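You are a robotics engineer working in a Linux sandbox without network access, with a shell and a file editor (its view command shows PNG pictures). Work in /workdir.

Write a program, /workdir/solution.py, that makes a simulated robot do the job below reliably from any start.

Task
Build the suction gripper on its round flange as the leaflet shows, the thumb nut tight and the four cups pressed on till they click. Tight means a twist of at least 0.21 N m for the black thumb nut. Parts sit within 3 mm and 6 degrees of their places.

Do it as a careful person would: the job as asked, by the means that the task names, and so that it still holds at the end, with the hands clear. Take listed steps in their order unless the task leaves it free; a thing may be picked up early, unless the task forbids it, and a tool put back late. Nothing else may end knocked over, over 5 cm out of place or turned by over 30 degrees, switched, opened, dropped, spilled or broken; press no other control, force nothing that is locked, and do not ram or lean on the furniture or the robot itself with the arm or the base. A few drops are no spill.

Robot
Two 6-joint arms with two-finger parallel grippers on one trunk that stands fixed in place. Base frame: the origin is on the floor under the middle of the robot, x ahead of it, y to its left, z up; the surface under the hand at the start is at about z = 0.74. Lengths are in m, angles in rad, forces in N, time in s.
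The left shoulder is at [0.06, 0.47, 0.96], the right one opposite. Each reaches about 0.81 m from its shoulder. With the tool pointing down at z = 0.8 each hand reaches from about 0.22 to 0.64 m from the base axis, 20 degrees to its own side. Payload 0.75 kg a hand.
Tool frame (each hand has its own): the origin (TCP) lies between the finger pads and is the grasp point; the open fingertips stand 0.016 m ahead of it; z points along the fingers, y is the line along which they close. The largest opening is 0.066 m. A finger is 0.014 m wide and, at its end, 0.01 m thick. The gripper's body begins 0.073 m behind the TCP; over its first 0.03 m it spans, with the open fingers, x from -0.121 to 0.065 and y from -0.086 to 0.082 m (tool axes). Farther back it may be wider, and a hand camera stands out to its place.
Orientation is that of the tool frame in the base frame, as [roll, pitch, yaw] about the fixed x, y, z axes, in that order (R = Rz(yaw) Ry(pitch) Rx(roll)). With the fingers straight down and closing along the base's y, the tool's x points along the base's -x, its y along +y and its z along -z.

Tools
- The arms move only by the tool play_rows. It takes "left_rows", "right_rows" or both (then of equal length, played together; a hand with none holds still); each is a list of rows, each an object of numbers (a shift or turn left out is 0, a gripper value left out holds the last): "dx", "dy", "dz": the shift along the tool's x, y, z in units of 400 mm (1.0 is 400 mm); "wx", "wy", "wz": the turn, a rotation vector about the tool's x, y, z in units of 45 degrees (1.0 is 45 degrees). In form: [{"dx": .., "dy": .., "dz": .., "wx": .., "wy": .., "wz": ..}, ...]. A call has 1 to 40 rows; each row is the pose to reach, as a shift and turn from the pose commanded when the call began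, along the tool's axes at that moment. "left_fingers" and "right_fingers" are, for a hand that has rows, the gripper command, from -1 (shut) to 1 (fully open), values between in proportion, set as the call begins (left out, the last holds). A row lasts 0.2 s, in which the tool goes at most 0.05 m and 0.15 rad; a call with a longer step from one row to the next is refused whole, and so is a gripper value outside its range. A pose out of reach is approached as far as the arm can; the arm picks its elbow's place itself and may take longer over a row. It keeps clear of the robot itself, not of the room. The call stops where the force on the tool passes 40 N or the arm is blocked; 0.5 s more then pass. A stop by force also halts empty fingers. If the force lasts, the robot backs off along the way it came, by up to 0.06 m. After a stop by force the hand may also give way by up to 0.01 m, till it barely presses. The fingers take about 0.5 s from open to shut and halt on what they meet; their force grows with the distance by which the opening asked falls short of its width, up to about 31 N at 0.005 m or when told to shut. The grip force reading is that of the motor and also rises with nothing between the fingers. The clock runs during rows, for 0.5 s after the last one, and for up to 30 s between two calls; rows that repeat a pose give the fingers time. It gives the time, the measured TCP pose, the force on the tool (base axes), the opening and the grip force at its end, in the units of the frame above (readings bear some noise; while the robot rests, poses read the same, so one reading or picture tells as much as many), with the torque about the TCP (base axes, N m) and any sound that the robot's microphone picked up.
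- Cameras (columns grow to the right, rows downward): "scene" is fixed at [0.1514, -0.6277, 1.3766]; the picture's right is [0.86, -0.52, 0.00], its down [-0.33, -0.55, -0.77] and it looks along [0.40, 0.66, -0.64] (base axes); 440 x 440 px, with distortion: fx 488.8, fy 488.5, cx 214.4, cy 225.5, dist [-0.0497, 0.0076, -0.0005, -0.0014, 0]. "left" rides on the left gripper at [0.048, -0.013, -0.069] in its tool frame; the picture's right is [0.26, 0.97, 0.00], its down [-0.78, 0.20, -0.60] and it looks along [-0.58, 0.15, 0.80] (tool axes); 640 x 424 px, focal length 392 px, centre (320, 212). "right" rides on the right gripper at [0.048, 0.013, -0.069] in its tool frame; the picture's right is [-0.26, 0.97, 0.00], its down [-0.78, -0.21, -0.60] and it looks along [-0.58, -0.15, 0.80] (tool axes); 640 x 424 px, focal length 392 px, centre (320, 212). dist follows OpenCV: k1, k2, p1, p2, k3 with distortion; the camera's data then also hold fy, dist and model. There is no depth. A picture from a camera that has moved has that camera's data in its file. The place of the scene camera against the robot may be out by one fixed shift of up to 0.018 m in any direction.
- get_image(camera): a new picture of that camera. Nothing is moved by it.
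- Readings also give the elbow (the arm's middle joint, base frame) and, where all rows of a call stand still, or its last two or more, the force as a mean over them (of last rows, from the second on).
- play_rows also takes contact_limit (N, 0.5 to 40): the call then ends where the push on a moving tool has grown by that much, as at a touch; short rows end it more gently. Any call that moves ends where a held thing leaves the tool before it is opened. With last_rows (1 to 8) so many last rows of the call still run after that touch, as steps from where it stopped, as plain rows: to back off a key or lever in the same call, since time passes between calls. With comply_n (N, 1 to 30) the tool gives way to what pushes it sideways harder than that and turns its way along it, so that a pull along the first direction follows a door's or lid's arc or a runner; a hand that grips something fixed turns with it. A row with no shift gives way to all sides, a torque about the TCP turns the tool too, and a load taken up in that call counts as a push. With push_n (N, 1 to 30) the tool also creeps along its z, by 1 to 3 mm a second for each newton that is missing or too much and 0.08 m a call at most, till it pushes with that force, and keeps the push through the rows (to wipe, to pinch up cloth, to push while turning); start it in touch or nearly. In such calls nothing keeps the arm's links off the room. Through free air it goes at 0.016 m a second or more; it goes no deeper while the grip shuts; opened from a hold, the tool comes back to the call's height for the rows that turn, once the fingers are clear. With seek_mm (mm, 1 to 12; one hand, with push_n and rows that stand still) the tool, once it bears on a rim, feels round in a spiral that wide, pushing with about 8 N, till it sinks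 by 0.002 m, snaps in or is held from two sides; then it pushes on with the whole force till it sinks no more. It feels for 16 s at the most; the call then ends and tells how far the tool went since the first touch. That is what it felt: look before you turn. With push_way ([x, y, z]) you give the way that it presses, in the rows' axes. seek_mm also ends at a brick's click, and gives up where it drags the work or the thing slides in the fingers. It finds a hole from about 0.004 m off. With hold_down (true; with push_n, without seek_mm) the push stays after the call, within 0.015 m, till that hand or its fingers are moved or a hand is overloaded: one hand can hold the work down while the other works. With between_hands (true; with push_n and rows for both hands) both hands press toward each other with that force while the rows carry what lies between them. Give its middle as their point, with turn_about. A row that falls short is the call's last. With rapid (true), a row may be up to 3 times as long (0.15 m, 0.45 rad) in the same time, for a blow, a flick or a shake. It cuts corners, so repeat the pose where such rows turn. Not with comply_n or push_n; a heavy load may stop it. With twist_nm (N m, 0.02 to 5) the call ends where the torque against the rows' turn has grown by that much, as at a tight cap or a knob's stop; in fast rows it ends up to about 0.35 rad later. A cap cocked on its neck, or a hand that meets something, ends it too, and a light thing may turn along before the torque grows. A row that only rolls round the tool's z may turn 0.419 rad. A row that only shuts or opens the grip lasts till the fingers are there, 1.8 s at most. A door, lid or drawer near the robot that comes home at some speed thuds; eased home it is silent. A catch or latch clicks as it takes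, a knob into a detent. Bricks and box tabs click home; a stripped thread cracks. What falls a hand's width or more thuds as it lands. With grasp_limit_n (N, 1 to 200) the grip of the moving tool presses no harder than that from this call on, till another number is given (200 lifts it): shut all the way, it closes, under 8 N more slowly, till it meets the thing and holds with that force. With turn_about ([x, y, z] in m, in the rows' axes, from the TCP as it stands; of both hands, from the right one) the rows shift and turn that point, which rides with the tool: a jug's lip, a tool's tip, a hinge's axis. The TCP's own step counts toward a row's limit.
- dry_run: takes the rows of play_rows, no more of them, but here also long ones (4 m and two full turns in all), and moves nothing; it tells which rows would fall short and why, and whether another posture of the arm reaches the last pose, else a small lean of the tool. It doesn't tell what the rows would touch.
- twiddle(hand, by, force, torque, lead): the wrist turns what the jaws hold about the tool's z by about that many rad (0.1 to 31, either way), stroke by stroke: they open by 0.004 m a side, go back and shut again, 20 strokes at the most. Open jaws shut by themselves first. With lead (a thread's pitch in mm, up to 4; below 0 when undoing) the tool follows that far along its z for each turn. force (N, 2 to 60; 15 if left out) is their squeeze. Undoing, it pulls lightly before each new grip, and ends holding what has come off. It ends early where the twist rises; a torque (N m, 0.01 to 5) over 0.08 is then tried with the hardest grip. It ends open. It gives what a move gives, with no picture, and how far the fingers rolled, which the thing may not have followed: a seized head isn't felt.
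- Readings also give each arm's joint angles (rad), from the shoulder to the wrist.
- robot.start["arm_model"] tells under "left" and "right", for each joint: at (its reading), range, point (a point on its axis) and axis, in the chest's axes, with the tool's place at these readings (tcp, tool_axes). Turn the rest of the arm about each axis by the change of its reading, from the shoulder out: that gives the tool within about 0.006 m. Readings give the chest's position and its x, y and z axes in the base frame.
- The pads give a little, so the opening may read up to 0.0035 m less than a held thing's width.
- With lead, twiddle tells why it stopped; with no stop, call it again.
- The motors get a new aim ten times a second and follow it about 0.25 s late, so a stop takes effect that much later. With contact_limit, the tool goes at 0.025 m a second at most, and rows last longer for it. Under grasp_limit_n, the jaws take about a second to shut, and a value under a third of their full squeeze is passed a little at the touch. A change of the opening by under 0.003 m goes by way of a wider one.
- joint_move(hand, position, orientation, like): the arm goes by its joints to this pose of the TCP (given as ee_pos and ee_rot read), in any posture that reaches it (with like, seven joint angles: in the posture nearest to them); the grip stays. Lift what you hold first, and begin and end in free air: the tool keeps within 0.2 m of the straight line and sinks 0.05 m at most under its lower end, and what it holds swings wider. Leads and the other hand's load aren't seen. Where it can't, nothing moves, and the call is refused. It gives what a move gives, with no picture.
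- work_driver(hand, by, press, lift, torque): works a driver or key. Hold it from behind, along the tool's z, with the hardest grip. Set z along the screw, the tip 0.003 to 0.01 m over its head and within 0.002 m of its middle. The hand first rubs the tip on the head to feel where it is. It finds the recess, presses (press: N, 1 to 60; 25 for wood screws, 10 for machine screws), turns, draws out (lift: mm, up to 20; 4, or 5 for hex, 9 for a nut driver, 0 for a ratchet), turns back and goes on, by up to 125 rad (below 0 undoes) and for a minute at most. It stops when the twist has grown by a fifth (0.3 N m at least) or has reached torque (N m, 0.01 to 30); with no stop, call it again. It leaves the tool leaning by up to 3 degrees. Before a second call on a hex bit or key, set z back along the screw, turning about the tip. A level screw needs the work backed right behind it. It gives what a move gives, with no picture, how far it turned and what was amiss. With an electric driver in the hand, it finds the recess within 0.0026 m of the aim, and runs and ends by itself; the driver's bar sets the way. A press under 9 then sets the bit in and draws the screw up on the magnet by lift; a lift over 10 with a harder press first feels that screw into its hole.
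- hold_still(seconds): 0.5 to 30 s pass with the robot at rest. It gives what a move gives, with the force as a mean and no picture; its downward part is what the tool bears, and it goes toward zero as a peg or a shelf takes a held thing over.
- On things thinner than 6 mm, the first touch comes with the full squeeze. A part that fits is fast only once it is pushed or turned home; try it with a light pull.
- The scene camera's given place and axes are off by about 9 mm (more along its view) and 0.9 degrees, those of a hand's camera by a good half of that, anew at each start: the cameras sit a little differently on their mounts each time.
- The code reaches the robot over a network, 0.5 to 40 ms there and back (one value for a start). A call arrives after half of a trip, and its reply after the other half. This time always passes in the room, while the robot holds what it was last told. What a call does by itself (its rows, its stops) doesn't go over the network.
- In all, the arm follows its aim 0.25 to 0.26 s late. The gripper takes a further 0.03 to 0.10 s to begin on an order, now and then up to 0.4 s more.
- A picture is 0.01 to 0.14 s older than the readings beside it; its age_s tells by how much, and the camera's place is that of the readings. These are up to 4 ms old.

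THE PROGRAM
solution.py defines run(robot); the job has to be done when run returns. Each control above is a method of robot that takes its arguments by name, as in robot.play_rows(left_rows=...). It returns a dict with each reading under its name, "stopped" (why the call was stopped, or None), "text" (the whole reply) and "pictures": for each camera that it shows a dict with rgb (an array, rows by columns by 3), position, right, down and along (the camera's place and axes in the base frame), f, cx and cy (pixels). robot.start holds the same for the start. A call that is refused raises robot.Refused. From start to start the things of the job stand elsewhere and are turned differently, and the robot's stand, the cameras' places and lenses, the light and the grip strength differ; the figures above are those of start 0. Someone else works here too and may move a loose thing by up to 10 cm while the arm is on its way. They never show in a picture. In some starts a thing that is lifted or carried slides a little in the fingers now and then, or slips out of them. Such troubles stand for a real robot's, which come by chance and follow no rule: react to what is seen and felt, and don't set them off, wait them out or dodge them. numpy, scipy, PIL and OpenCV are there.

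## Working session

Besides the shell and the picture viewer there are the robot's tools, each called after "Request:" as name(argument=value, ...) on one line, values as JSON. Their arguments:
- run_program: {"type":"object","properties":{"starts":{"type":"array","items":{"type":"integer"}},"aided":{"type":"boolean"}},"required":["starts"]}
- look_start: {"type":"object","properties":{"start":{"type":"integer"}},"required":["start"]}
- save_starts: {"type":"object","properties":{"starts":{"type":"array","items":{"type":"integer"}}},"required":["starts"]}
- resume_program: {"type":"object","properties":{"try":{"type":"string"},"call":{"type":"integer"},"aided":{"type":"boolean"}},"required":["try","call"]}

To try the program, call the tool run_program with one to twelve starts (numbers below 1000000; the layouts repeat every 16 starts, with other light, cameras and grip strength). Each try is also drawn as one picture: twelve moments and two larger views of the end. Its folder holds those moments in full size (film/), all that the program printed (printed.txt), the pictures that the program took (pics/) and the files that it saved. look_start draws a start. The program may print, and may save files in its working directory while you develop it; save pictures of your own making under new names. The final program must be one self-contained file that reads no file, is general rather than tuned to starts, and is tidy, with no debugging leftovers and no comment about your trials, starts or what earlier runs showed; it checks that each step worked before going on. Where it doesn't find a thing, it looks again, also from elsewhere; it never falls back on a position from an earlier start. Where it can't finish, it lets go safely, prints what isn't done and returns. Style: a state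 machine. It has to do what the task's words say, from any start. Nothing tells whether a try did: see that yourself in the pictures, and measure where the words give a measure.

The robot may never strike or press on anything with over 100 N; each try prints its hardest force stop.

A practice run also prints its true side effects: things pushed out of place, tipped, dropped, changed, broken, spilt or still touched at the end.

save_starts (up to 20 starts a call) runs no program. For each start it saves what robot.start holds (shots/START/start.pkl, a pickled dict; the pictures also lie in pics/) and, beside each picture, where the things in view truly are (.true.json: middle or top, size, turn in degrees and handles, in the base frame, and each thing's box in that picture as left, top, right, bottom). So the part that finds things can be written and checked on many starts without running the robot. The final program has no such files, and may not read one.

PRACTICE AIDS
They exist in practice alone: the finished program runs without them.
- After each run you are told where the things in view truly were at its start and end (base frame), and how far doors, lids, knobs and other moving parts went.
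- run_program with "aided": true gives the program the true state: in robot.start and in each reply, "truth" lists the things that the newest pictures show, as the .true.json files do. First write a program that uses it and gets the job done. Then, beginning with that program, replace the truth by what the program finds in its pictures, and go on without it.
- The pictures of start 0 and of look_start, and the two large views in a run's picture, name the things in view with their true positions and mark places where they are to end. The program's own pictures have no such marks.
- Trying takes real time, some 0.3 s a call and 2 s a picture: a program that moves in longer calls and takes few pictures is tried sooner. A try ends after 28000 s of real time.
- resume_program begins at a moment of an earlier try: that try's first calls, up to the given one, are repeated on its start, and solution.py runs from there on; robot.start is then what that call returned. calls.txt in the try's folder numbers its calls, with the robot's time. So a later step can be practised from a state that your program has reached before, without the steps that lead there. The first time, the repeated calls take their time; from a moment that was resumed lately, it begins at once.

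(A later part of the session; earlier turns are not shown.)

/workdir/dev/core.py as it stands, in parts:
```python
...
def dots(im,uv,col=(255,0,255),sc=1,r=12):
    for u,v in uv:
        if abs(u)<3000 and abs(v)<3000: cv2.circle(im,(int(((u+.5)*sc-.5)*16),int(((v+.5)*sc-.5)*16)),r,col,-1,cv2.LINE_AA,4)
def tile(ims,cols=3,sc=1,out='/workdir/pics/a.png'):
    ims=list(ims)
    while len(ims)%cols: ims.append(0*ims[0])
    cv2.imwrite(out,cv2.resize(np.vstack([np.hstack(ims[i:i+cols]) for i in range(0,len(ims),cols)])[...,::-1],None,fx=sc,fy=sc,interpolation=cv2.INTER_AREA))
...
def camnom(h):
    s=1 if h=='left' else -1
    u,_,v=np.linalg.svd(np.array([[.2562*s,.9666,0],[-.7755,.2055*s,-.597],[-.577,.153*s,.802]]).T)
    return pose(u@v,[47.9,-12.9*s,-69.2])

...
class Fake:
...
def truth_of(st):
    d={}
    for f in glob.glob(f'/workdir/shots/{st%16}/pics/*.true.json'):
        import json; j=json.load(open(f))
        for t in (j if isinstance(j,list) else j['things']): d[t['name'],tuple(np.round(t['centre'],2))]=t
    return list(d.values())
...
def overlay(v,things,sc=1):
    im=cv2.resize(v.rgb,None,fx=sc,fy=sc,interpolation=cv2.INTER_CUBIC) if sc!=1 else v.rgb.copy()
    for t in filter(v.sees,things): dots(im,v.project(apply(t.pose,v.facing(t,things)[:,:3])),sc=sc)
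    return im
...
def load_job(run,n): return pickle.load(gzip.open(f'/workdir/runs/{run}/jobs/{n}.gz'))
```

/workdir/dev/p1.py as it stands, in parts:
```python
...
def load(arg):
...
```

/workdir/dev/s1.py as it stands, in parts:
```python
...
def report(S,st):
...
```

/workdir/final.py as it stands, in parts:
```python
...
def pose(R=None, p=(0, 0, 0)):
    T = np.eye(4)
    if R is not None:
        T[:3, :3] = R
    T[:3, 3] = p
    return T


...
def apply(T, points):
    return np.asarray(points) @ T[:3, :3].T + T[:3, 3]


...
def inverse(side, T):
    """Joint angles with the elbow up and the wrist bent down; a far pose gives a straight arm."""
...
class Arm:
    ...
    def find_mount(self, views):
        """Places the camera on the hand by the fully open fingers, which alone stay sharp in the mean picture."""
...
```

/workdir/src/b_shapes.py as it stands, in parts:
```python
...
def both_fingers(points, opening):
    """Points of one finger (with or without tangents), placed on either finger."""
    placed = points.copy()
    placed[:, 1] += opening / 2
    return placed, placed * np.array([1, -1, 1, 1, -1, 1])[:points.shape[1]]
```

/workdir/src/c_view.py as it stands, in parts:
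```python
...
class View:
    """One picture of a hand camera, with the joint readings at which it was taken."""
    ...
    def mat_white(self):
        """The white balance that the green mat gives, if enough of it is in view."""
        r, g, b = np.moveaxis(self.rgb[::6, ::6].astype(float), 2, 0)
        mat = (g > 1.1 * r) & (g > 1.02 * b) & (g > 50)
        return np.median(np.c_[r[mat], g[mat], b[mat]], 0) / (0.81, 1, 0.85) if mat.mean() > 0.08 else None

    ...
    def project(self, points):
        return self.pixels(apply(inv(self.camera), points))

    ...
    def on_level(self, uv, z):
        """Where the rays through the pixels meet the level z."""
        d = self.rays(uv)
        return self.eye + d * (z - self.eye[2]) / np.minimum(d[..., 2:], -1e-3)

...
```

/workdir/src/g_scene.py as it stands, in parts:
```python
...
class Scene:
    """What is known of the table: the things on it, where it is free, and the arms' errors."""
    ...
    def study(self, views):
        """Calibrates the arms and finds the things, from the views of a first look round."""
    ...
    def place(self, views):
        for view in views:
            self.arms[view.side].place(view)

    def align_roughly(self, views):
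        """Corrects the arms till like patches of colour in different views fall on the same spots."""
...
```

```bash
cd /workdir; sed -n 300,600p src/k_job.py
```

```text
        if self.lower(take.tool, (10, 3), take.tool[:3, 2]) < grasp.give:
            arm.grip(0)
            log('  shut', err(arm, take.tool), state(arm))  # dev
            if grasp.fits(arm.opening):
                planned, found = inv(take.tool) @ thing.pose, inv(arm.tool) @ thing.pose
                self.hold = self.gripped = shifted(planned, (found - planned)[:3, 3] * (1, 0, 1))
                self.width, self.tries = arm.opening, 0
                self.scene.things = [other for other in self.scene.things if other not in thing.group]
                return self.drag if thing.kind == "flange" else self.lift
        self.let_go(take.opening)
        return self.lose(thing)

    def drag(self):
        """Slides the flange nearer over the mat, if it is too far out for the arm to lift."""
        arm, take = self.arm, self.errand.take
        shift = self.planner.drag(arm, self.thing, arm.tool)
        log('  drag', shift, leverage(arm, arm.tool))  # dev
        arm.load, take.thing = FLANGE_WEIGHT, shifted(take.thing, shift)
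        if shift.any():
            arm.move(shifted(arm.tool, shift), pace=8)
        return self.lift

    def lift(self):
        arm = self.arm
        for height in (20, 40):
            if not self.slipped():
                arm.move(drawn_in(arm, shifted(arm.tool, UP * height), FARTHEST_WRIST), pace=height / 2)
        if self.slipped():
            return self.recover
        self.look(arm)
        return self.aim

    def aim(self):
        """Works out how the hand is to bring the thing where it goes, as it now holds it."""
        arm, errand = self.arm, self.errand
        grasp = replace(errand.grasp, hold=self.hold)
        if errand.seat:
            self.goal = self.planner.mounting(arm, self.thing, grasp, errand.seat)
        else:
            self.goal = self.planner.leaving(arm, self.thing, grasp, errand.spot, errand.attitudes)
        if self.goal.tool is None:
            return self.put_back
        return self.align if errand.seat else self.set_down

    def shove(self):
        arm, start = self.arm, self.errand.take.tool
        self.moves[self.thing] += 1
        arm.grip(0)
        if self.lower(start, (10, 3), start[:3, 2]) < 3:
            for xy in np.linspace(start[:2, 3], self.errand.spot, 5)[1:]:
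                if not arm.move(pose(start[:3, :3], np.r_[xy, start[2, 3]]), pace=5, contact_limit=15):
                    break
                log('    shove', err(arm, pose(start[:3, :3], np.r_[xy, start[2, 3]])), state(arm))  # dev
        arm.move(backed(arm.tool, 60), pace=15)
        return self.lose(self.thing)

    def recover(self):
        """The thing has left the fingers, or has turned in them."""
        arm, thing = self.arm, self.thing
        log('  slipped', state(arm))  # dev
        if arm.opening > 2:
            self.width = arm.opening
            return self.put_back
        T = arm.tool @ self.hold
        thing.put(pose(rot_z(heading(T[:3, 0])), np.r_[T[:2, 3], TABLE]))
        self.scene.things += thing.group
        self.let_go(WIDEST)
        return self.lose(thing)

    # states: putting it down

    def put_back(self):
        self.goal = self.errand.take
        return self.set_down

    def set_down(self):
        arm, thing, goal = self.arm, self.thing, self.goal
        self.moves[thing] += 1
        if not self.travel(arm, shifted(goal.thing @ inv(self.hold), UP * 40)):
            if self.slipped():
                return self.recover
            if goal is not self.errand.take:
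                return self.put_back
        self.look(arm)
        self.lower(self.planner.over_floor(goal.thing @ inv(self.hold), self.width)[0], (30, 21, 13, 7, 3), -UP)
        thing.put(pose(goal.thing[:3, :3], np.r_[(arm.tool @ self.hold)[:2, 3], goal.thing[2, 3]]))
        thing.tipped = lean_of(thing.pose) > 0.05
        self.scene.things += thing.group
        self.let_go(goal.opening)
        view = self.look(arm)
        before = thing.middle  # dev
        there = self.scene.track(thing, [view])
        log('  set down', there, (thing.middle - before).round(1), 'sup %.2f' % support(thing, [view], self.scene.things)[0]); keep(view, self.scene.things)  # dev
        return self.choose if there and abs(thing.pose[2, 2]) > 0.99 else self.lose(thing)

    # states: mounting it

    def over_seat(self, height):
        """The pose of the hand that has the held part this high above its seat."""
        seat = self.planner.seat_pose(self.errand.seat)
        turn = heading(self.goal.thing[:3, 0]) - heading(seat[:3, 0])
        turn -= wrap(turn, math.pi) if self.thing.shape.period else 0
        return shifted(seat, UP * height) @ pose(rot_z(turn)) @ inv(self.hold)

    def off_seat(self):
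        """How the held part is shifted from its seat."""
        return (self.arm.tool @ self.hold - self.planner.seat_pose(self.errand.seat))[:3, 3]

    def align(self):
        """Brings the part over its seat, measuring both in the same pictures."""
        arm, seat = self.arm, self.errand.seat
        self.tries += 1
        if self.tries > 6:
            return self.put_back
        for height in (35, 14):
            if not self.travel(arm, self.over_seat(seat.entry + height)):
                return self.recover if self.slipped() else self.align
            if not self.sight_base(self.look_past() if height == 35 else self.look(arm)):
                found = self.view_work(arm)
                return self.recover if self.slipped() else self.aim if found else self.put_back
        return self.hover

    def hover(self):
        """Lowers the part till it is just over the rim."""
        arm, entry = self.arm, self.errand.seat.entry
        arm.move(self.over_seat(entry + 9), pace=8)
        for height in (6, 4, 2.5, 2, 2, 2):
            arm.steer(self.over_seat(entry + height), self.hold[:3, 3])
            log('    down', height, err(arm, self.over_seat(entry + height), self.hold[:3, 3]), 'fz %.1f' % arm.force[2])  # dev
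            if self.off_seat()[2] < entry + 3.5 and norm(self.off_seat()[:2]) < 0.5:
                break
        return self.insert

    def wiggle(self, stalls, inside):
        """Swings for a part that has got stuck so many times: ever wider rings over a rim, small ones once it is in."""
        turns = np.arange(12) * 2 * math.pi / 10 + stalls
        radius = (1.0 if inside else 0.5 + 0.7 * stalls) * np.minimum(np.arange(12)[::-1], 1)
        yaw = 0.02 * stalls * np.sin(1.5 * turns) * np.sign(radius) * bool(self.thing.shape.period)
        return np.c_[radius * np.cos(turns), radius * np.sin(turns), np.zeros((12, 3)), yaw]

    def insert(self):
        """Lowers the part step by step under a light push, and wiggles it wherever it gets stuck."""
        arm, seat = self.arm, self.errand.seat
        clicks, stalls, inside = arm.clicks, 0, False
        for _ in range(40):
            height = self.off_seat()[2]
            if not inside and height < seat.entry - 3.5:
                inside = True
                self.flange.put(shifted(self.flange.pose, self.off_seat() * (1, 1, 0)))
            push = 4.0 * stalls if inside and seat.kind == "cup" else 0.0
            swings = self.wiggle(stalls, inside) if stalls else np.zeros((1, 6))
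            arm.steer(self.over_seat(height - STEP), self.hold[:3, 3], push, swings)
            log('  step', stalls, err(arm, self.over_seat(0), self.hold[:3, 3]), state(arm), tail(arm))  # dev
            height, sunk = self.off_seat()[2], height - self.off_seat()[2]
            stalls = stalls + 1 if sunk < 0.4 * STEP and arm.force[2] > TOUCHING else 0
            if self.slipped():
                return self.recover
            if arm.clicks > clicks and seat.kind == "cup":
                return self.release
            if stalls > 4 or height < (-5 if seat.kind == "cup" else seat.enough if stalls else 2):
                break
        return self.draw_out if seat.kind == "cup" else self.judge

    def judge(self):
        """Looks whether the part has gone far enough into its seat to be let go."""
        seat = self.errand.seat
        seen = self.sight_base(self.look(self.arm))
        off = self.off_seat()
        log('  off', off.round(1))  # dev
        if off[2] > seat.enough or norm(off[:2]) > 3.5 or not seen and self.tries < 3:
            return self.draw_out
        if seat.kind == "nut" and off[2] < 3:
            return self.turn_over
        return self.release

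    def draw_out(self):
        arm = self.arm
        for height in (0.5, 1):
            arm.move(shifted(arm.tool, UP * height * max(self.errand.seat.entry + 12 - self.off_seat()[2], 0)), pace=6)
        return self.align

    def turn_over(self):
        """A nut that slides down the stud without catching is upside down; it goes back to the table to be righted."""
        self.draw_out()
        take, flip = self.errand.take, flipped(self.thing.kind)
        self.hold, self.gripped, take.thing = self.hold @ flip, self.gripped @ flip, take.thing @ flip
        return self.put_back

    def release(self):
        """Lets the part go and checks that it is in its seat."""
        arm, thing, seat = self.arm, self.thing, self.errand.seat
        self.let_go(self.goal.opening)
        thing.pose, thing.tipped, thing.faint = self.planner.seat_pose(seat), False, False
        self.scene.things.append(thing)
        self.flange.riders.append(thing)
        seat.part, seat.fast = thing, seat.kind != "nut"
        return self.check([seat], arm) or self.choose

    def check(self, seats, arm=None):
        """Looks at the parts in these seats, twice if need be. Returns the state that deals with one that is amiss."""
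        for _ in range(2):
            views = self.view_work(arm)
            heights = {seat: self.height_of(seat, views) for seat in seats}
            log('  CHECK', [(seat.kind, round(h, 1)) for seat, h in heights.items()])  # dev
            seats = [seat for seat in seats if heights[seat] > seat.rests]
            if not seats:
                return None
        seat, part = seats[0], seats[0].part
        seat.part, seat.fast = None, False
        self.flange.riders.remove(part)
        return self.choose if heights[seat] < math.inf else self.lose(part)

    def height_of(self, seat, views):
        """How far above its seat the views show the part; infinite if they don't show it there."""
        seat.part.pose = self.planner.seat_pose(seat)
        return self.scene.height_over(seat.part, views, seat.entry + 4)

    # states: the nut

    def around_nut(self):
        """The pose for a stroke, with the hand rolled back as far as it goes."""
        q = self.arm.joints_for(pose(None, self.planner.seat_pose(self.errand.seat)[:3, 3]) @ inv(SCREWING.hold))
        return self.arm.tool_at(np.r_[q[:5], -STROKE / 2])

    def grip_nut(self):
        """Looks at the nut and shuts the fingers on it. Returns whether they hold it."""
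        arm = self.arm
        self.tries += 1
        if not self.travel(arm, backed(self.around_nut(), 30), SCREWING.width + 16):
            return False
        if not self.sight_base(self.look(arm)):
            self.view_work(arm)
            return False
        if self.lower(self.around_nut(), (10, 3), -UP) < 3:
            arm.grip(0)
            log('  shut', err(arm, self.around_nut()), state(arm))  # dev
            if SCREWING.fits(arm.opening):
                return True
        self.leave_nut()
        return False

    def leave_nut(self):
        self.arm.grip(SCREWING.width + 16)
        self.arm.move(backed(self.arm.tool, 30), pace=15)

    def screw(self):
        """Turns the nut down by one stroke, or till the twist rises while the wrist has room to tighten it."""
        if self.tries > 16:
            return self.check([self.errand.seat], self.arm) or self.choose
        if self.grip_nut():
            for quarters_left in (3, 2, 1, 0):
                if self.arm.roll(STROKE / 4, 0.14, 4) > SNUG and quarters_left:
                    return self.tighten
            self.leave_nut()
        return self.screw

    def tighten(self):
        """Twists the nut tight, pressing the flange ever harder onto the mat so that it doesn't turn along."""
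        arm, seat = self.arm, self.errand.seat
        for push in (8, 13, 17):
            twist = arm.roll(0.4, 0.05, push)
            if not SNUG < twist < TIGHT:
                break
        self.leave_nut()
        if twist < SNUG:
            return self.screw
        height = self.height_of(seat, self.view_work(arm))
        log('  TIGHT', twist, height)  # dev
        if height < 2.5:
            self.twists.append(twist)
            seat.fast = twist >= TIGHT or len(self.twists) > 2
        return self.choose

    # states: the end

    def inspect(self):
        return self.check([seat for seat in self.seats if seat.kind in ("frame", "nut", "cup")]) or self.finish

    def give_up(self, why):
        self.trouble = why
        return self.finish

    def finish(self):
        for arm in self.arms.values():
            self.park(arm)


def run(robot):
    Job(robot).run()
```

```bash
cd /workdir; cat dev/core.py dev/wrap.py dev/s1.py dev/br.sh dev/lg.sh dev/ed.py; ls dev; ls runs/024_start63 runs/024_start63/*|head -80
```

```text
import glob,pickle,os
for _f in sorted(glob.glob('/workdir/src/[a-y]_*.py')): exec(compile(open(_f).read(),_f,'exec'),globals())
np.set_printoptions(precision=3,suppress=True,linewidth=170)
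def kind_of(n):
    for k,w in(('flange','gripper flange'),('frame','cup frame'),('gasket','gasket'),('board','parts board'),('cup','suction cup'),('washer','thick washer'),('nut','thumb nut'),('pin','dowel'),('rest','rest block')):
        if w in n: return k
def true_things(tr):
    return [Thing(kind_of(t['name']),pose(rot_z(deg(t['yaw'])),[t['centre'][0]*1000,t['centre'][1]*1000,t['foot_top_z'][0]*1000])) for t in tr if kind_of(t['name'])]
def dots(im,uv,col=(255,0,255),sc=1,r=12):
    for u,v in uv:
        if abs(u)<3000 and abs(v)<3000: cv2.circle(im,(int(((u+.5)*sc-.5)*16),int(((v+.5)*sc-.5)*16)),r,col,-1,cv2.LINE_AA,4)
def tile(ims,cols=3,sc=1,out='/workdir/pics/a.png'):
    ims=list(ims)
    while len(ims)%cols: ims.append(0*ims[0])
    cv2.imwrite(out,cv2.resize(np.vstack([np.hstack(ims[i:i+cols]) for i in range(0,len(ims),cols)])[...,::-1],None,fx=sc,fy=sc,interpolation=cv2.INTER_AREA))
def old_views(run):
    L=pickle.load(open(f'/workdir/runs/{run}/log.pkl','rb')); out=[]
    for tag,r,x in L:
        if tag.startswith('pic') and 'scene' not in tag:
            h=tag[4:]; out.append(View(r['pictures'][h],h,inverse(h,read_pose(x,h)),x[h+'_gripper_width']*1000)); out[-1].read=x
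    return L,out
def camnom(h):
    s=1 if h=='left' else -1
    u,_,v=np.linalg.svd(np.array([[.2562*s,.9666,0],[-.7755,.2055*s,-.597],[-.577,.153*s,.802]]).T)
    return pose(u@v,[47.9,-12.9*s,-69.2])

RUNS={1:'007_start1',**{k:f'008_start{k}' for k in(16,19,21,22,23,26,27,28,29,30,31)}}
class Fake:
    def __init__(s,start): s.start=start
def survey_data(st):
    out,start=pickle.load(open(f'/workdir/runs/{RUNS[st]}/views.pkl','rb')); return out,start
def truth_of(st):
    d={}
    for f in glob.glob(f'/workdir/shots/{st%16}/pics/*.true.json'):
        import json; j=json.load(open(f))
        for t in (j if isinstance(j,list) else j['things']): d[t['name'],tuple(np.round(t['centre'],2))]=t
    return list(d.values())
def load_survey(st):
    out,start=survey_data(st); arms={h:Arm(Fake(start),h) for h in('left','right')}; V=[]
    for h,a in arms.items():
        W=[]
        for p,side,q,o in out:
            if side==h and o>60:
                v=View(p,h,q,o); w=v.mat_white(); v.white=a.white=a.white if w is None else w; W.append(v)
        a.find_mount(W)
        for v in W: a.place(v)
        V+=W
    return arms,V

import time
MOST_CALLS=[1300,3600]
LOG=[None]
def log(*a):
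    if LOG[0]: print(*a,file=LOG[0],flush=True)
class Counted:
    def __init__(s,robot,n=0): s.r,s.n,s.start,s.Refused=robot,n,robot.start,robot.Refused; s.f=open('replies.txt','w'); s.t=0; s.t0=time.time()
    def __getattr__(s,k):
        if k.startswith('__'): raise AttributeError(k)
        def call(**kw):
            if s.n>MOST_CALLS[0] or time.time()-s.t0>MOST_CALLS[1]: raise TimeoutError('dev guard')
            r=getattr(s.r,k)(**kw); s.n+=1; s.last=r; s.t=r.get('t',s.t)
            print('#',s.n,k,{a:(len(b) if a.endswith('rows') and isinstance(b,list) else b) for a,b in kw.items()},file=s.f)
            if k!='get_image': print('  ',' | '.join(l for l in r['text'].split('\n') if not any(w in l for w in('joint angles','elbow','chest','_ee_','wrist_torque','joints allow','mean force','grip_force')))[:700],file=s.f)
            s.f.flush(); return r
        return call
def checkpoint(robot,state,name=None):
    import copyreg,io
    class P(pickle.Pickler):
        def persistent_id(s,o): return 'robot' if o is robot else None
    with open(f'ck_{name or robot.n}.pkl','wb') as f: P(f).dump((robot.n,state))
    log('checkpoint',name,robot.n)
def restore(robot,path):
    class U(pickle.Unpickler):
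        def persistent_load(s,p): return robot
    n,state=U(open('/workdir/runs/'+path,'rb')).load()
    if robot is not None: robot.n=n
    return state
def _vstate(s): return {k:v for k,v in s.__dict__.items() if k not in('smooth','_flow','_colours')}
def _vset(s,d): s.__dict__.update(d); s._flow,s._colours={},{}; s.smooth=cv2.GaussianBlur(np.sqrt(s.rgb.astype(np.float32)+8)*22,(0,0),0.7)
View.__getstate__=_vstate; View.__setstate__=_vset
def overlay(v,things,sc=1):
    im=cv2.resize(v.rgb,None,fx=sc,fy=sc,interpolation=cv2.INTER_CUBIC) if sc!=1 else v.rgb.copy()
    for t in filter(v.sees,things): dots(im,v.project(apply(t.pose,v.facing(t,things)[:,:3])),sc=sc)
    return im
def guarded(fn):
    def run(robot):
        LOG[0]=open('log.txt','w')
        try: fn(Counted(robot))
        except Exception as e:
            import traceback; log(traceback.format_exc()); print("ERR",repr(e)[:200])
    return run
SURVEY=[(270,320,940,-15,30),(280,360,920,-20,-45),(380,230,960,5,-95),(470,310,900,-20,30),(420,120,920,-20,30),(500,40,930,25,105),(270,30,930,-15,-15)]
def do_survey(robot):
    arms={h:Arm(robot,h) for h in('left','right')}; V=[a.view(robot.start['pictures'][h]) for h,a in arms.items()]
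    for h,s in(('left',1),('right',-1)): arms[h].jump(arms[h].facing((300,s*400,1000)))
    for h,s in(('left',1),('right',-1)):
        a=arms[h]
        for x,y,z,l,r in SURVEY: a.move(a.facing((x,s*y,z),deg(l),deg(s*r))); V.append(a.look())
        a.move(a.facing((300,s*400,1000)))
    S=Scene(arms); S.study(V); return S,V
def at_tip(R,p): return pose(R,np.asarray(p,float)-R@TIP)
def down(yaw): return rot_z(yaw)@DOWN
def state(a): return 'F %s M %s w %.1f g %.0f'%(a.force.round(1),a.torque.round(2),a.opening,a.reply[a.side+'_grip_force'])
SNAPS=[]
def snap(a,things):
    v=a.look(); SNAPS.append((v,[Thing(t.kind,t.pose.copy()) for t in things])); pickle.dump(SNAPS,open('snaps.pkl','wb')); return v

def err(a,P,pt=TIP): return (rot_z(-a.joints[0])@(apply(a.tool,pt)-apply(P,pt))).round(1)
def tail(a): return ' | '.join(l for l in a.reply['text'].split('\n') if l and not l.startswith(('t:','left_','right_','chest','left joints','right joints','stops so')))[:300]
def keep(v,things):
    import copy
    w=copy.copy(v) if 0 else View.__new__(View); w.__dict__.update(_vstate(v)); n=len(SNAPS); SNAPS.append(0); log('     [snap %d]'%n)
    os.makedirs('snaps',exist_ok=True); w.rgb=cv2.imencode('.jpg',w.rgb,[1,95])[1]; w.blind=np.packbits(w.blind)
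    pickle.dump((w.__dict__,[(t.kind,t.pose.copy()) for t in things]),open('snaps/%d.pkl'%n,'wb'))
def load_snap(run,n):
    d,th=pickle.load(open(f'/workdir/runs/{run}/snaps/{n}.pkl','rb')); d['rgb']=cv2.imdecode(d['rgb'],1); d['blind']=np.unpackbits(d['blind']).reshape(424,640)>0
    v=View.__new__(View); _vset(v,d); return v,[Thing(k,T,lean_of(T)>.05) for k,T in th]
def desc(e):
    if e.cost==math.inf: return 'none'
    sl=math.degrees(math.acos(np.clip(-e.grasp.hold[2,2],-1,1))) if e.grasp else 0
    return '%s %-6s (%d,%d) cost %.1f take %.1f lean %d open %d slant %d -> %s'%(e.arm.side[0],e.thing.kind,*e.thing.middle[:2],e.cost,e.take.cost,math.degrees(math.pi-lean_of(e.take.tool)),e.take.opening-(e.grasp.width if e.grasp else 0),sl,'seat' if e.seat else ('shove ' if not e.grasp else '')+str((e.spot.round(),round(math.degrees(lean_of(e.left))) if e.left is not None else 0)))

import gzip,copy
def _astate(s):
    d=dict(s.__dict__); d['robot']=None; d['reply']={k:v for k,v in s.reply.items() if k!='pictures'}; return d
Arm.__getstate__=_astate
DUMPS=[0]
def dump(job):
    if not LOG[0] or LOG[0].name!='log.txt': return
    os.makedirs('jobs',exist_ok=True); r=job.robot; job.robot=None
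    pickle.dump(job,gzip.open('jobs/%d.gz'%DUMPS[0],'wb',compresslevel=1)); job.robot=r; log('     [snap job %d]'%DUMPS[0]); DUMPS[0]+=1
def load_job(run,n): return pickle.load(gzip.open(f'/workdir/runs/{run}/jobs/{n}.gz'))
import sys; sys.path.insert(0,'/workdir/dev')
import core
@core.guarded
def run(robot): core.Job(robot).run()
from core import *
import sys,time
def report(S,st):
    tr=[t for t in truth_of(st) if kind_of(t['name'])]; rows=[]
    P=[]
    for th in S.things:
        c=[t for t in tr if kind_of(t['name'])==th.kind]
        if not c: rows.append((th,None)); continue
        sk=apply(th.pose,th.shape.skin); t=min(c,key=lambda t:norm(np.array(t['centre'][:2])*1000-th.middle[:2])); rows.append((th,t))
    g=[(th.middle[:2],np.array(t['centre'][:2])*1000) for th,t in rows if t and not th.tipped and norm(th.middle[:2]-np.array(t['centre'][:2])*1000)<25]
    A=np.array([a for a,b in g]);B=np.array([b for a,b in g]); M,_=cv2.estimateAffinePartial2D(A,B,method=cv2.LMEDS); sc=math.hypot(*M[:,0]); 
    out=[]
    for th,t in rows:
        e=norm(M@np.r_[th.middle[:2],1]-np.array(t['centre'][:2])*1000) if t else -1
        out.append('%s %.2f %.1f%s'%(th.kind[:3],getattr(th,'score',0),e,' T%d/%d'%(np.degrees(lean_of(th.pose)),t['tilt']) if t and(th.tipped or t['tilt']) else ''))
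    print(st,'n=%d'%len(S.things),'sc %.4f'%sc,(B-A).mean(0).round(1),'|'.join(out),flush=True)
def overlay(v,things,sc=1):
    im=cv2.resize(v.rgb,None,fx=sc,fy=sc,interpolation=cv2.INTER_CUBIC) if sc!=1 else v.rgb.copy()
    for t in filter(v.sees,things): dots(im,v.project(apply(t.pose,v.facing(t,things)[:,:3])),sc=sc)
    return im
if __name__=='__main__':
  for st in map(int,sys.argv[1:]):
    arms,V=load_survey(st)
    for a in arms.values(): a.errors[:]=0; a.certainty=np.diag(ERROR_SPREAD**-2)
    S=Scene(arms); t=time.time(); S.study(V); print('%.0fs'%(time.time()-t),end=' '); report(S,st)
  tile([overlay(v,S.things) for v in V],4,.7)
#!/bin/bash
# briefest log
/workdir/dev/lg.sh $1 ${2:-130} | grep -v -E "step 0|heave|== hover|== judge| off | work |^ *$|== drag" | sed -E 's/np.float64//g; s/ F \[[^]]* (-?[0-9.]+) ?\] w/ fz \1 w/' | awk '/^ step/{s=s" "$2; next} {if(s){print "   stalls"s; s=""}; print}'
#!/bin/bash
# brief log: lg.sh RUN [width]
grep -v -E "snap|refit|   down|in hand|== (lift|grasp|approach|align|insert|release|aim|choose|set_down|screw)|seen True|flange True|  height|roll True|  shut|set down True|so far|^   (board|flange|frame|gasket|cup|rest|nut|washer|pin) " /workdir/runs/$1/log.txt | sed -E 's/ M \[[^]]* +([-0-9.]+) *\]/ Mz \1/; s/the (left|right) tool went since the first touch/went/; s/([0-9]\.[0-9]{2})[0-9]+/\1/g; s/stopped in row [0-9]+ \((left|right) hand\)//; s/; the commanded pose is now the measured one//; s/ +/ /g; s/ Mz [-0-9.]+ w ([0-9.]+) g [0-9]+/ w\1/; s/array//' | cut -c1-${2:-120}
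def sub(f,a,b,n=1):
    f='/workdir/src/'+{'A':'a_math','B':'b_shapes','C':'c_view','F':'f_arm','G':'g_scene','H':'h_plan','K':'k_job'}[f]+'.py'
    s=open(f).read(); assert s.count(a)==n,(f,a,s.count(a)); open(f,'w').write(s.replace(a,b))
def cut(f,a,b,new):
    f='/workdir/src/'+{'A':'a_math','B':'b_shapes','C':'c_view','F':'f_arm','G':'g_scene','H':'h_plan','K':'k_job'}[f]+'.py'
    s=open(f).read(); assert s.count(a)==1,(a,s.count(a)); i=s.index(a); j=s.index(b,i); open(f,'w').write(s[:i]+new+s[j:])
G.pkl
__pycache__
ba.py
ba2.py
ba_004_start0.pkl
ba_004_start2.pkl
ba_004_start4.pkl
br.sh
build.py
c1.py
c2.py
core.py
cov.py
crop.py
crop2.py
ed.py
f1.py
f2.py
fr1.py
fr2.py
fr3.py
fr4.py
geo.py
h1.py
h2.py
h3.py
k2.pkl
k2.py
k3.pkl
k3.py
k4.py
kfit.py
kin0.py
lg.sh
m1.py
maps.py
mk.py
n1.py
o0.txt
o1.txt
o2.txt
o4.txt
p1.py
p2.py
s1.py
s2.py
scene1.pkl
scene16.pkl
scene19.pkl
scene21.pkl
scene22.pkl
scene23.pkl
scene26.pkl
scene27.pkl
scene28.pkl
scene29.pkl
scene30.pkl
scene31.pkl
sheet.py
snaps.py
t1.py
t2.py
v1.py
wrap.py
x1.py
x2.py
xlib.py
z1.py
z2.py
z3.py
zoom.py
runs/024_start63/calls.txt
runs/024_start63/film.png
runs/024_start63/log.txt
runs/024_start63/printed.txt
runs/024_start63/replies.txt
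runs/024_start63/solution.py

runs/024_start63:
calls.txt
film
film.png
log.txt
pics
printed.txt
replies.txt
snaps
solution.py

runs/024_start63/film:
00_0s.png
01_15s.png
02_35s.png
03_51s.png
04_71s.png
05_115s.png
06_141s.png
07_163s.png
08_193s.png
09_226s.png
10_268s.png
11_295s.png

runs/024_start63/pics:
000_left.json
000_left.png
000_right.json
000_right.png
000_scene.json
000_scene.png
005_left.json
005_left.png
007_left.json
007_left.png
010_left.json
010_left.png
013_left.json
013_left.png
015_left.json
015_left.png
018_left.json
018_left.png
021_left.json
021_left.png
025_right.json
025_right.png
027_right.json
027_right.png
030_right.json
030_right.png
033_right.json
033_right.png
035_right.json
035_right.png
038_right.json
038_right.png
041_right.json
041_right.png
045_left.json
045_left.png
049_left.json
049_left.png
052_left.json
052_left.png
054_left.json
054_left.png
057_left.json
057_left.png
061_left.json
061_left.png
063_left.json
```

```bash
cd /workdir; cat runs/024_start63/pics/000_left.json; echo; cat runs/024_start63/pics/005_left.json; echo; head -30 runs/024_start63/log.txt; ls shots; ls runs | tr '\n' ' '; df -h /workdir | tail -1
```

```text
{"position": [0.3111, 0.2049, 1.1141], "right": [-0.2547, 0.967, 0.0089], "down": [0.7805, 0.2001, 0.5922], "along": [0.571, 0.1577, -0.8057], "f": 392.3, "cx": 320.0, "cy": 212.0, "age_s": 0.035}
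{"position": [0.2361, 0.3029, 1.0154], "right": [-0.1437, 0.973, 0.1806], "down": [0.9002, 0.0526, 0.4323], "along": [0.4112, 0.2247, -0.8835], "f": 392.3, "cx": 320.0, "cy": 212.0, "age_s": 0.034}
== survey 0 t 0
   board [ 451.6 -133.5  748.6] lean 0
   frame [565.4 330.5 757.7] lean 0
   gasket [315.9 -24.8 742.2] lean 0
   cup [ 382.9 -256.4  753.7] lean 0
   cup [ 494.6 -306.4  753.7] lean 0
   cup [ 583.  -107.2  753.8] lean 0
== find 31 t 71
   found cup [379.9  51.7 753.7] lean 0 False
   found washer [ 361.9 -193.5  742.1] lean 0 False
   found pin [441.7 105.1 755. ] lean 0 False
     [snap 0]
     [snap 1]
     [snap 2]
     [snap 3]
     [snap 4]
     [snap 5]
     [snap 6]
     [snap 7]
     [snap 8]
     [snap 9]
     [snap 10]
     [snap 11]
     [snap 12]
     [snap 13]
== find 66 t 193
     [snap 14]
     [snap 15]
     [snap 16]
     [snap 17]
0
1
10
11
12
13
14
15
2
3
4
5
6
7
8
9
002_start0 003_start2 004_start0 004_start2 004_start4 005_start0 005_start2 005_start4 006_start1 006_start10 006_start11 006_start14 006_start3 006_start5 006_start6 006_start7 007_start1 008_start16 008_start19 008_start21 008_start22 008_start23 008_start26 008_start27 008_start28 008_start29 008_start30 008_start31 009_start30 010_start30 011_start30 011_start33 012_start30 013_start30 014_start30 015_start30 016_start24 017_start18 018_start18 019_start18 020_start18 020_start20 021_start32 021_start35 021_start36 021_start37 021_start38 021_start41 021_start43 021_start49 022_start37 022_start41 023_start48 023_start53 023_start56 023_start58 024_start54 024_start55 024_start57 024_start60 024_start61 024_start62 024_start63 024_start64 /dev/vda        252G  3.1G   79G   4% /
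```

```bash
cd /workdir; export OMP_NUM_THREADS=1 OPENBLAS_NUM_THREADS=1; cat > dev/s3.py <<'E'
# offline survey from the pictures of any run: s3.py RUN...
from core import *
import sys,time,json
from s1 import report
def pic(f):
    d=json.load(open(f[:-4]+'.json')); d['rgb']=cv2.imread(f)[...,::-1].copy(); return d
START0=pickle.load(open('/workdir/shots/0/start.pkl','rb'))
def run_views(run,first=0,count=8):
    arms={h:Arm(Fake(START0),h) for h in('left','right')}; V=[]
    for h,a in arms.items():
        fs=sorted(glob.glob(f'/workdir/runs/{run}/pics/*_{h}.png'),key=lambda f:int(os.path.basename(f).split('_')[0]))[first:first+count]
        for f in fs:
            p=pic(f); u,_,v=np.linalg.svd(np.c_[p['right'],p['down'],p['along']])
            T=pose(u@v,np.array(p['position'])*1000)@inv(a.given_mount)
            w=View(p,h,inverse(h,T),66.2); m=w.mat_white(); w.white=a.white=a.white if m is None else m; a.place(w); V.append(w)
    return arms,V
def layout(run): return int(run.split('start')[1])%16
if __name__=='__main__':
  for run in sys.argv[1:]:
    arms,V=run_views(run)
    S=Scene(arms); t=time.time(); S.study(V); print('%.0fs'%(time.time()-t),run,end=' '); report(S,layout(run))
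    for a in arms.values(): print('   ',a.side,a.errors[:3].round(1),np.degrees(a.errors[3:11]).round(1),a.errors[11:14].round(1),np.degrees(a.errors[14:]).round(1))
  tile([overlay(v,S.things) for v in V],4,.7)
E
cd dev; python3 -c "
from core import *
for r in('024_start54','024_start62','023_start48'):
    j=load_job(r,0)
    for a in j.arms.values(): print(r,a.side,gap(camnom(a.side),a.given_mount),a.errors[:3].round(1),np.degrees(a.errors[3:11]).round(1),a.errors[11:14].round(1),np.degrees(a.errors[14:]).round(1))
"; python3 s3.py 024_start62 024_start63
```

```text
024_start54 left [ 0.122 -0.122 -0.385 -0.     0.     0.001] [ 3.3 -0.4 -1. ] [-0.4 -0.1  1.1 -0.   0.1 -2.3  1.3  0.3] [ 2.  -1.5  1.3] [0.2 0.  0.3]
024_start54 right [-0.338 -0.055  0.191  0.    -0.     0.001] [-3.2  0.4  1.3] [-0.2  0.2  1.  -0.1 -0.  -2.5 -1.8  1.7] [ 4.6  0.9 -9.8] [ 0.3  0.8 -0.1]
024_start62 left [-0.391 -0.214 -0.763 -0.    -0.    -0.001] [1.3 0.3 1.1] [ 0.   0.1  0.3 -0.1 -0.1 -1.5  0.9  1. ] [ 0.9 -3.3 -7.4] [ 0.   0.2 -0.2]
024_start62 right [ 0.023 -0.115  0.426 -0.     0.001  0.   ] [-1.3 -0.3  1.1] [-0.1  0.1  0.5 -0.1 -0.  -2.2  0.8 -0.8] [-2.7 -0.8 -0.4] [-0.2 -0.4 -0.3]
023_start48 left [-0.07   0.826 -0.868  0.     0.001 -0.   ] [-0.7 -0.6  1. ] [ 0.2  0.1 -0.4  0.  -0.1  3.7  0.5 -1.3] [-3.8  0.5  9.2] [ 0.1 -0.3 -0.5]
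023_start48 right [-0.303 -0.314  0.615  0.001 -0.001 -0.002] [0.7 0.6 0.1] [ 0.  -0.2 -0.  -0.  -0.   2.1 -2.4 -2. ] [ 3.2  5.6 -8.2] [-0.4 -0.4 -0.2]
18s 024_start62 14 n=13 sc 0.9977 [2.  2.2] boa 0.00 0.2|fla 0.00 0.2|fra 0.00 0.8|gas 0.00 0.2|cup 0.00 0.4|cup 0.00 0.3|cup 0.00 0.3|cup 0.00 0.2 T72/70|res 0.00 0.1|nut 0.00 0.1|was 0.00 0.1|pin 0.00 0.3|pin 0.00 0.6
    left [1.2 0.3 1.5] [ 0.1  0.   0.3 -0.1 -0.  -1.4  0.9  1.1] [ 1.  -3.3 -7.3] [ 0.1  0.1 -0.2]
    right [-1.2 -0.3  1.7] [-0.1  0.1  0.5 -0.1 -0.  -2.1  0.7 -0.8] [-2.6 -0.8 -0.1] [-0.2 -0.3 -0.2]
26s 024_start63 15 n=7 sc 1.0005 [-14.1   5.5] boa 0.00 0.1|fra 0.00 30.1|gas 0.00 0.1|cup 0.00 0.2|cup 0.00 0.3|cup 0.00 0.2|was 0.00 0.1
    left [ 1.  -0.7 -0.2] [-0.1 -0.1  0.6 -0.  -0.  -0.8  0.6 -0.1] [ 8.8  0.2 -8.4] [-0.8 -0.6 -0.6]
    right [-1.   0.7  1.3] [-0.2  0.1  0.1  0.  -0.  -3.6 -3.1  2.3] [ 1.7 -3.3 -7.2] [0.1 0.1 0.2]
```

```bash
cd /workdir/dev; export OMP_NUM_THREADS=1 OPENBLAS_NUM_THREADS=1; cat > s4.py <<'E'
from s3 import *
run=sys.argv[1]
arms,V=run_views(run); S=Scene(arms)
def show(t):
    print(t)
    for a in arms.values(): print('   ',a.side,a.errors[:3].round(1),np.degrees(a.errors[3:11]).round(1),a.errors[11:14].round(1),np.degrees(a.errors[14:]).round(1))
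for a in arms.values(): a.find_mount([v for v in V if v.side==a.side])
show('mount'); S.place(V)
def blobs():
    for i,v in enumerate(V): print(i,v.side[0],[(k[:3],v.on_level(uv,TABLE+KINDS[k].level)[:2].round().astype(int).tolist()) for k in KINDS if k!='board' for uv in v.blobs(k)])
blobs()
S.align_roughly(V); show('rough'); blobs()
ims=[]
for v in V:
    im=v.rgb.copy(); e=np.vstack(both_fingers(FINGER_EDGES,WIDEST)); dots(im,v.project(apply(v.tool,e[:,:3])),(255,255,0)); ims.append(im)
tile(ims,4,.7)
E
python3 s4.py 024_start63; python3 -c "
from core import *
for t in truth_of(15): print(t['name'],np.round(np.array(t['centre'])*1000),t['yaw'])"
```

```text
mount
    left [0. 0. 0.] [0. 0. 0. 0. 0. 0. 0. 0.] [ 8.4  0.3 -8.8] [-0.7 -0.3 -0.6]
    right [0. 0. 0.] [0. 0. 0. 0. 0. 0. 0. 0.] [ 1.6 -3.1 -7.2] [0.2 0.1 0.2]
0 l []
1 l []
2 l []
3 l []
4 l [('fra', [561, 329])]
5 l []
6 l [('pin', [719, 177]), ('pin', [701, 183]), ('pin', [730, 220]), ('pin', [713, 225])]
7 l []
8 r [('cup', [353, -260]), ('cup', [533, -103]), ('was', [328, -196])]
9 r []
10 r [('was', [336, -178])]
11 r [('gas', [280, -17]), ('cup', [545, -107]), ('was', [332, -188]), ('was', [277, 2])]
12 r []
13 r [('cup', [549, -98]), ('pin', [376, -239])]
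14 r [('cup', [559, -105])]
15 r [('gas', [285, -34]), ('cup', [349, 45]), ('nut', [440, 166]), ('pin', [260, 124]), ('pin', [402, 93])]
rough
    left [-0. -0. -0.] [ 0.  0. -0.  0.  0. -0.  0. -0.] [ 8.4  0.3 -8.8] [-0.7 -0.3 -0.6]
    right [ 0.   0.  -0.2] [-0.   0.1  0.   0.   0.  -3.4 -2.9  1.9] [ 1.6 -3.1 -7.2] [0.2 0.1 0.3]
0 l []
1 l []
2 l []
3 l []
4 l [('fra', [561, 329])]
5 l []
6 l [('pin', [719, 177]), ('pin', [701, 183]), ('pin', [730, 220]), ('pin', [713, 225])]
7 l []
8 r [('cup', [384, -259]), ('cup', [582, -108]), ('was', [362, -195])]
9 r []
10 r [('was', [362, -193])]
11 r [('gas', [316, -28]), ('cup', [582, -107]), ('was', [363, -194])]
12 r []
13 r [('cup', [584, -107]), ('pin', [399, -239])]
14 r [('cup', [585, -109])]
15 r [('gas', [314, -28]), ('cup', [382, 52]), ('nut', [487, 182]), ('pin', [292, 130]), ('pin', [440, 103])]
gripper flange [552.  65. 777.] -172.0
dowel pin [269. 136. 755.] -31.0
dowel pin [420. 112. 755.] -50.0
red gasket [297. -19. 742.] -140.0
blue cup frame [563. 327. 758.] 166.0
thick washer [ 347. -187.  742.] 158.0
black thumb nut [463. 191. 747.] -109.0
orange suction cup [ 369. -249.  754.] 161.0
orange suction cup [566. -96. 754.] -100.0
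orange suction cup [360.  58. 754.] 77.0
orange suction cup [ 482. -297.  754.] -180.0
wooden rest block [325. 250. 747.] -90.0
wooden parts board [ 435. -125.  749.] -90.0
```

View /workdir/pics/a.png

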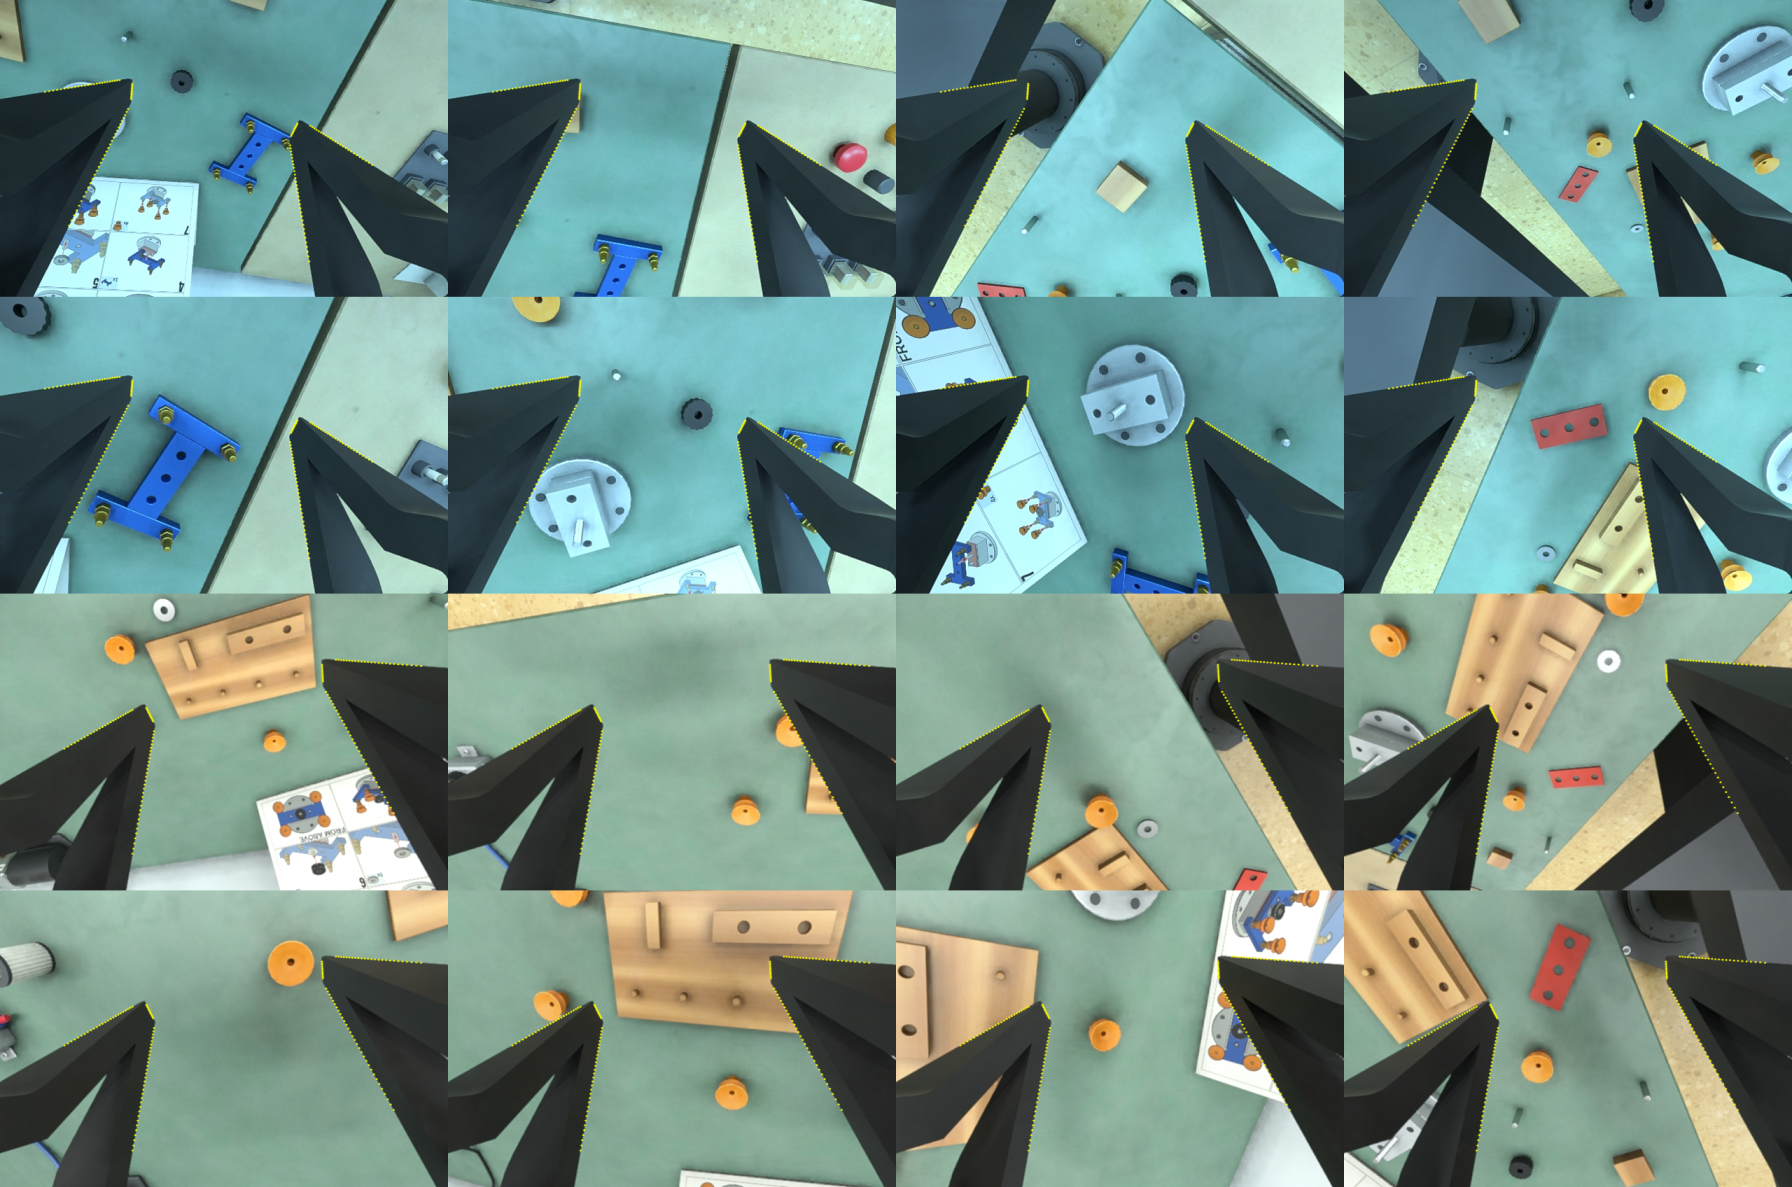

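```bash
cd /workdir/dev; export OMP_NUM_THREADS=1 OPENBLAS_NUM_THREADS=1; cat > s5.py <<'E'
from s3 import *
rows=[]
for run in sorted(os.listdir('/workdir/runs')):
    if run<'017': continue
    s=run
    for h in('left','right'):
        fs=sorted(glob.glob(f'/workdir/runs/{run}/pics/*_{h}.png'),key=lambda f:int(os.path.basename(f).split('_')[0]))[:8]
        if len(fs)<8: continue
        P=np.vstack([cv2.blur(cv2.imread(f),(5,5))[::6,::6,::-1].reshape(-1,3) for f in fs]).astype(float)+1
        P=P[(P[:,1]>60)&(P.max(1)<250)]; c=np.log(P[:,[0,2]]/P[:,1:2])
        H,xe,ye=np.histogram2d(*c.T,np.arange(-1,.6,.02)); H=cv2.GaussianBlur(H,(0,0),1.5); i,j=np.unravel_index(H.argmax(),H.shape); m=np.array([xe[i],ye[j]])+.01
        d=norm(c-m,axis=1); s+='  %s g%3d share %.2f %.2f %.2f'%(np.exp(m).round(2),np.median(P[d<.1,1]),(d<.05).mean(),(d<.1).mean(),(d<.15).mean())
    print(s)
E
python3 s5.py
```

```text
017_start18
018_start18
019_start18
020_start18
020_start20
021_start32
021_start35
021_start36
021_start37
021_start38
021_start41
021_start43
021_start49
022_start37  [0.84 0.88] g143 share 0.40 0.47 0.47  [0.81 0.83] g119 share 0.48 0.62 0.64
022_start41  [0.79 0.9 ] g126 share 0.42 0.45 0.45  [0.81 0.86] g133 share 0.53 0.66 0.67
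023_start48  [0.81 0.86] g131 share 0.48 0.52 0.53  [0.79 0.86] g143 share 0.52 0.67 0.69
023_start53  [0.78 0.91] g130 share 0.43 0.46 0.46  [0.78 0.91] g139 share 0.55 0.65 0.66
023_start56  [0.83 0.83] g142 share 0.42 0.48 0.49  [0.86 0.83] g138 share 0.53 0.65 0.65
023_start58  [0.83 0.86] g143 share 0.52 0.59 0.60  [0.79 0.88] g144 share 0.61 0.71 0.72
024_start54  [0.75 0.9 ] g129 share 0.52 0.56 0.57  [0.76 0.9 ] g138 share 0.54 0.69 0.71
024_start55  [0.76 0.91] g154 share 0.46 0.53 0.53  [0.79 0.91] g170 share 0.56 0.62 0.63
024_start57  [0.81 0.88] g112 share 0.43 0.47 0.48  [0.83 0.86] g121 share 0.56 0.65 0.66
024_start60  [0.81 0.84] g128 share 0.50 0.56 0.56  [0.79 0.88] g132 share 0.50 0.61 0.63
024_start61  [0.79 0.84] g134 share 0.41 0.45 0.45  [0.79 0.83] g138 share 0.56 0.63 0.63
024_start62  [0.88 0.83] g132 share 0.49 0.56 0.57  [0.83 0.83] g107 share 0.57 0.70 0.71
024_start63  [0.63 1.03] g179 share 0.50 0.59 0.63  [0.81 0.9 ] g173 share 0.64 0.70 0.71
024_start64  [0.78 0.88] g145 share 0.44 0.51 0.52  [0.73 0.9 ] g142 share 0.53 0.67 0.70
```

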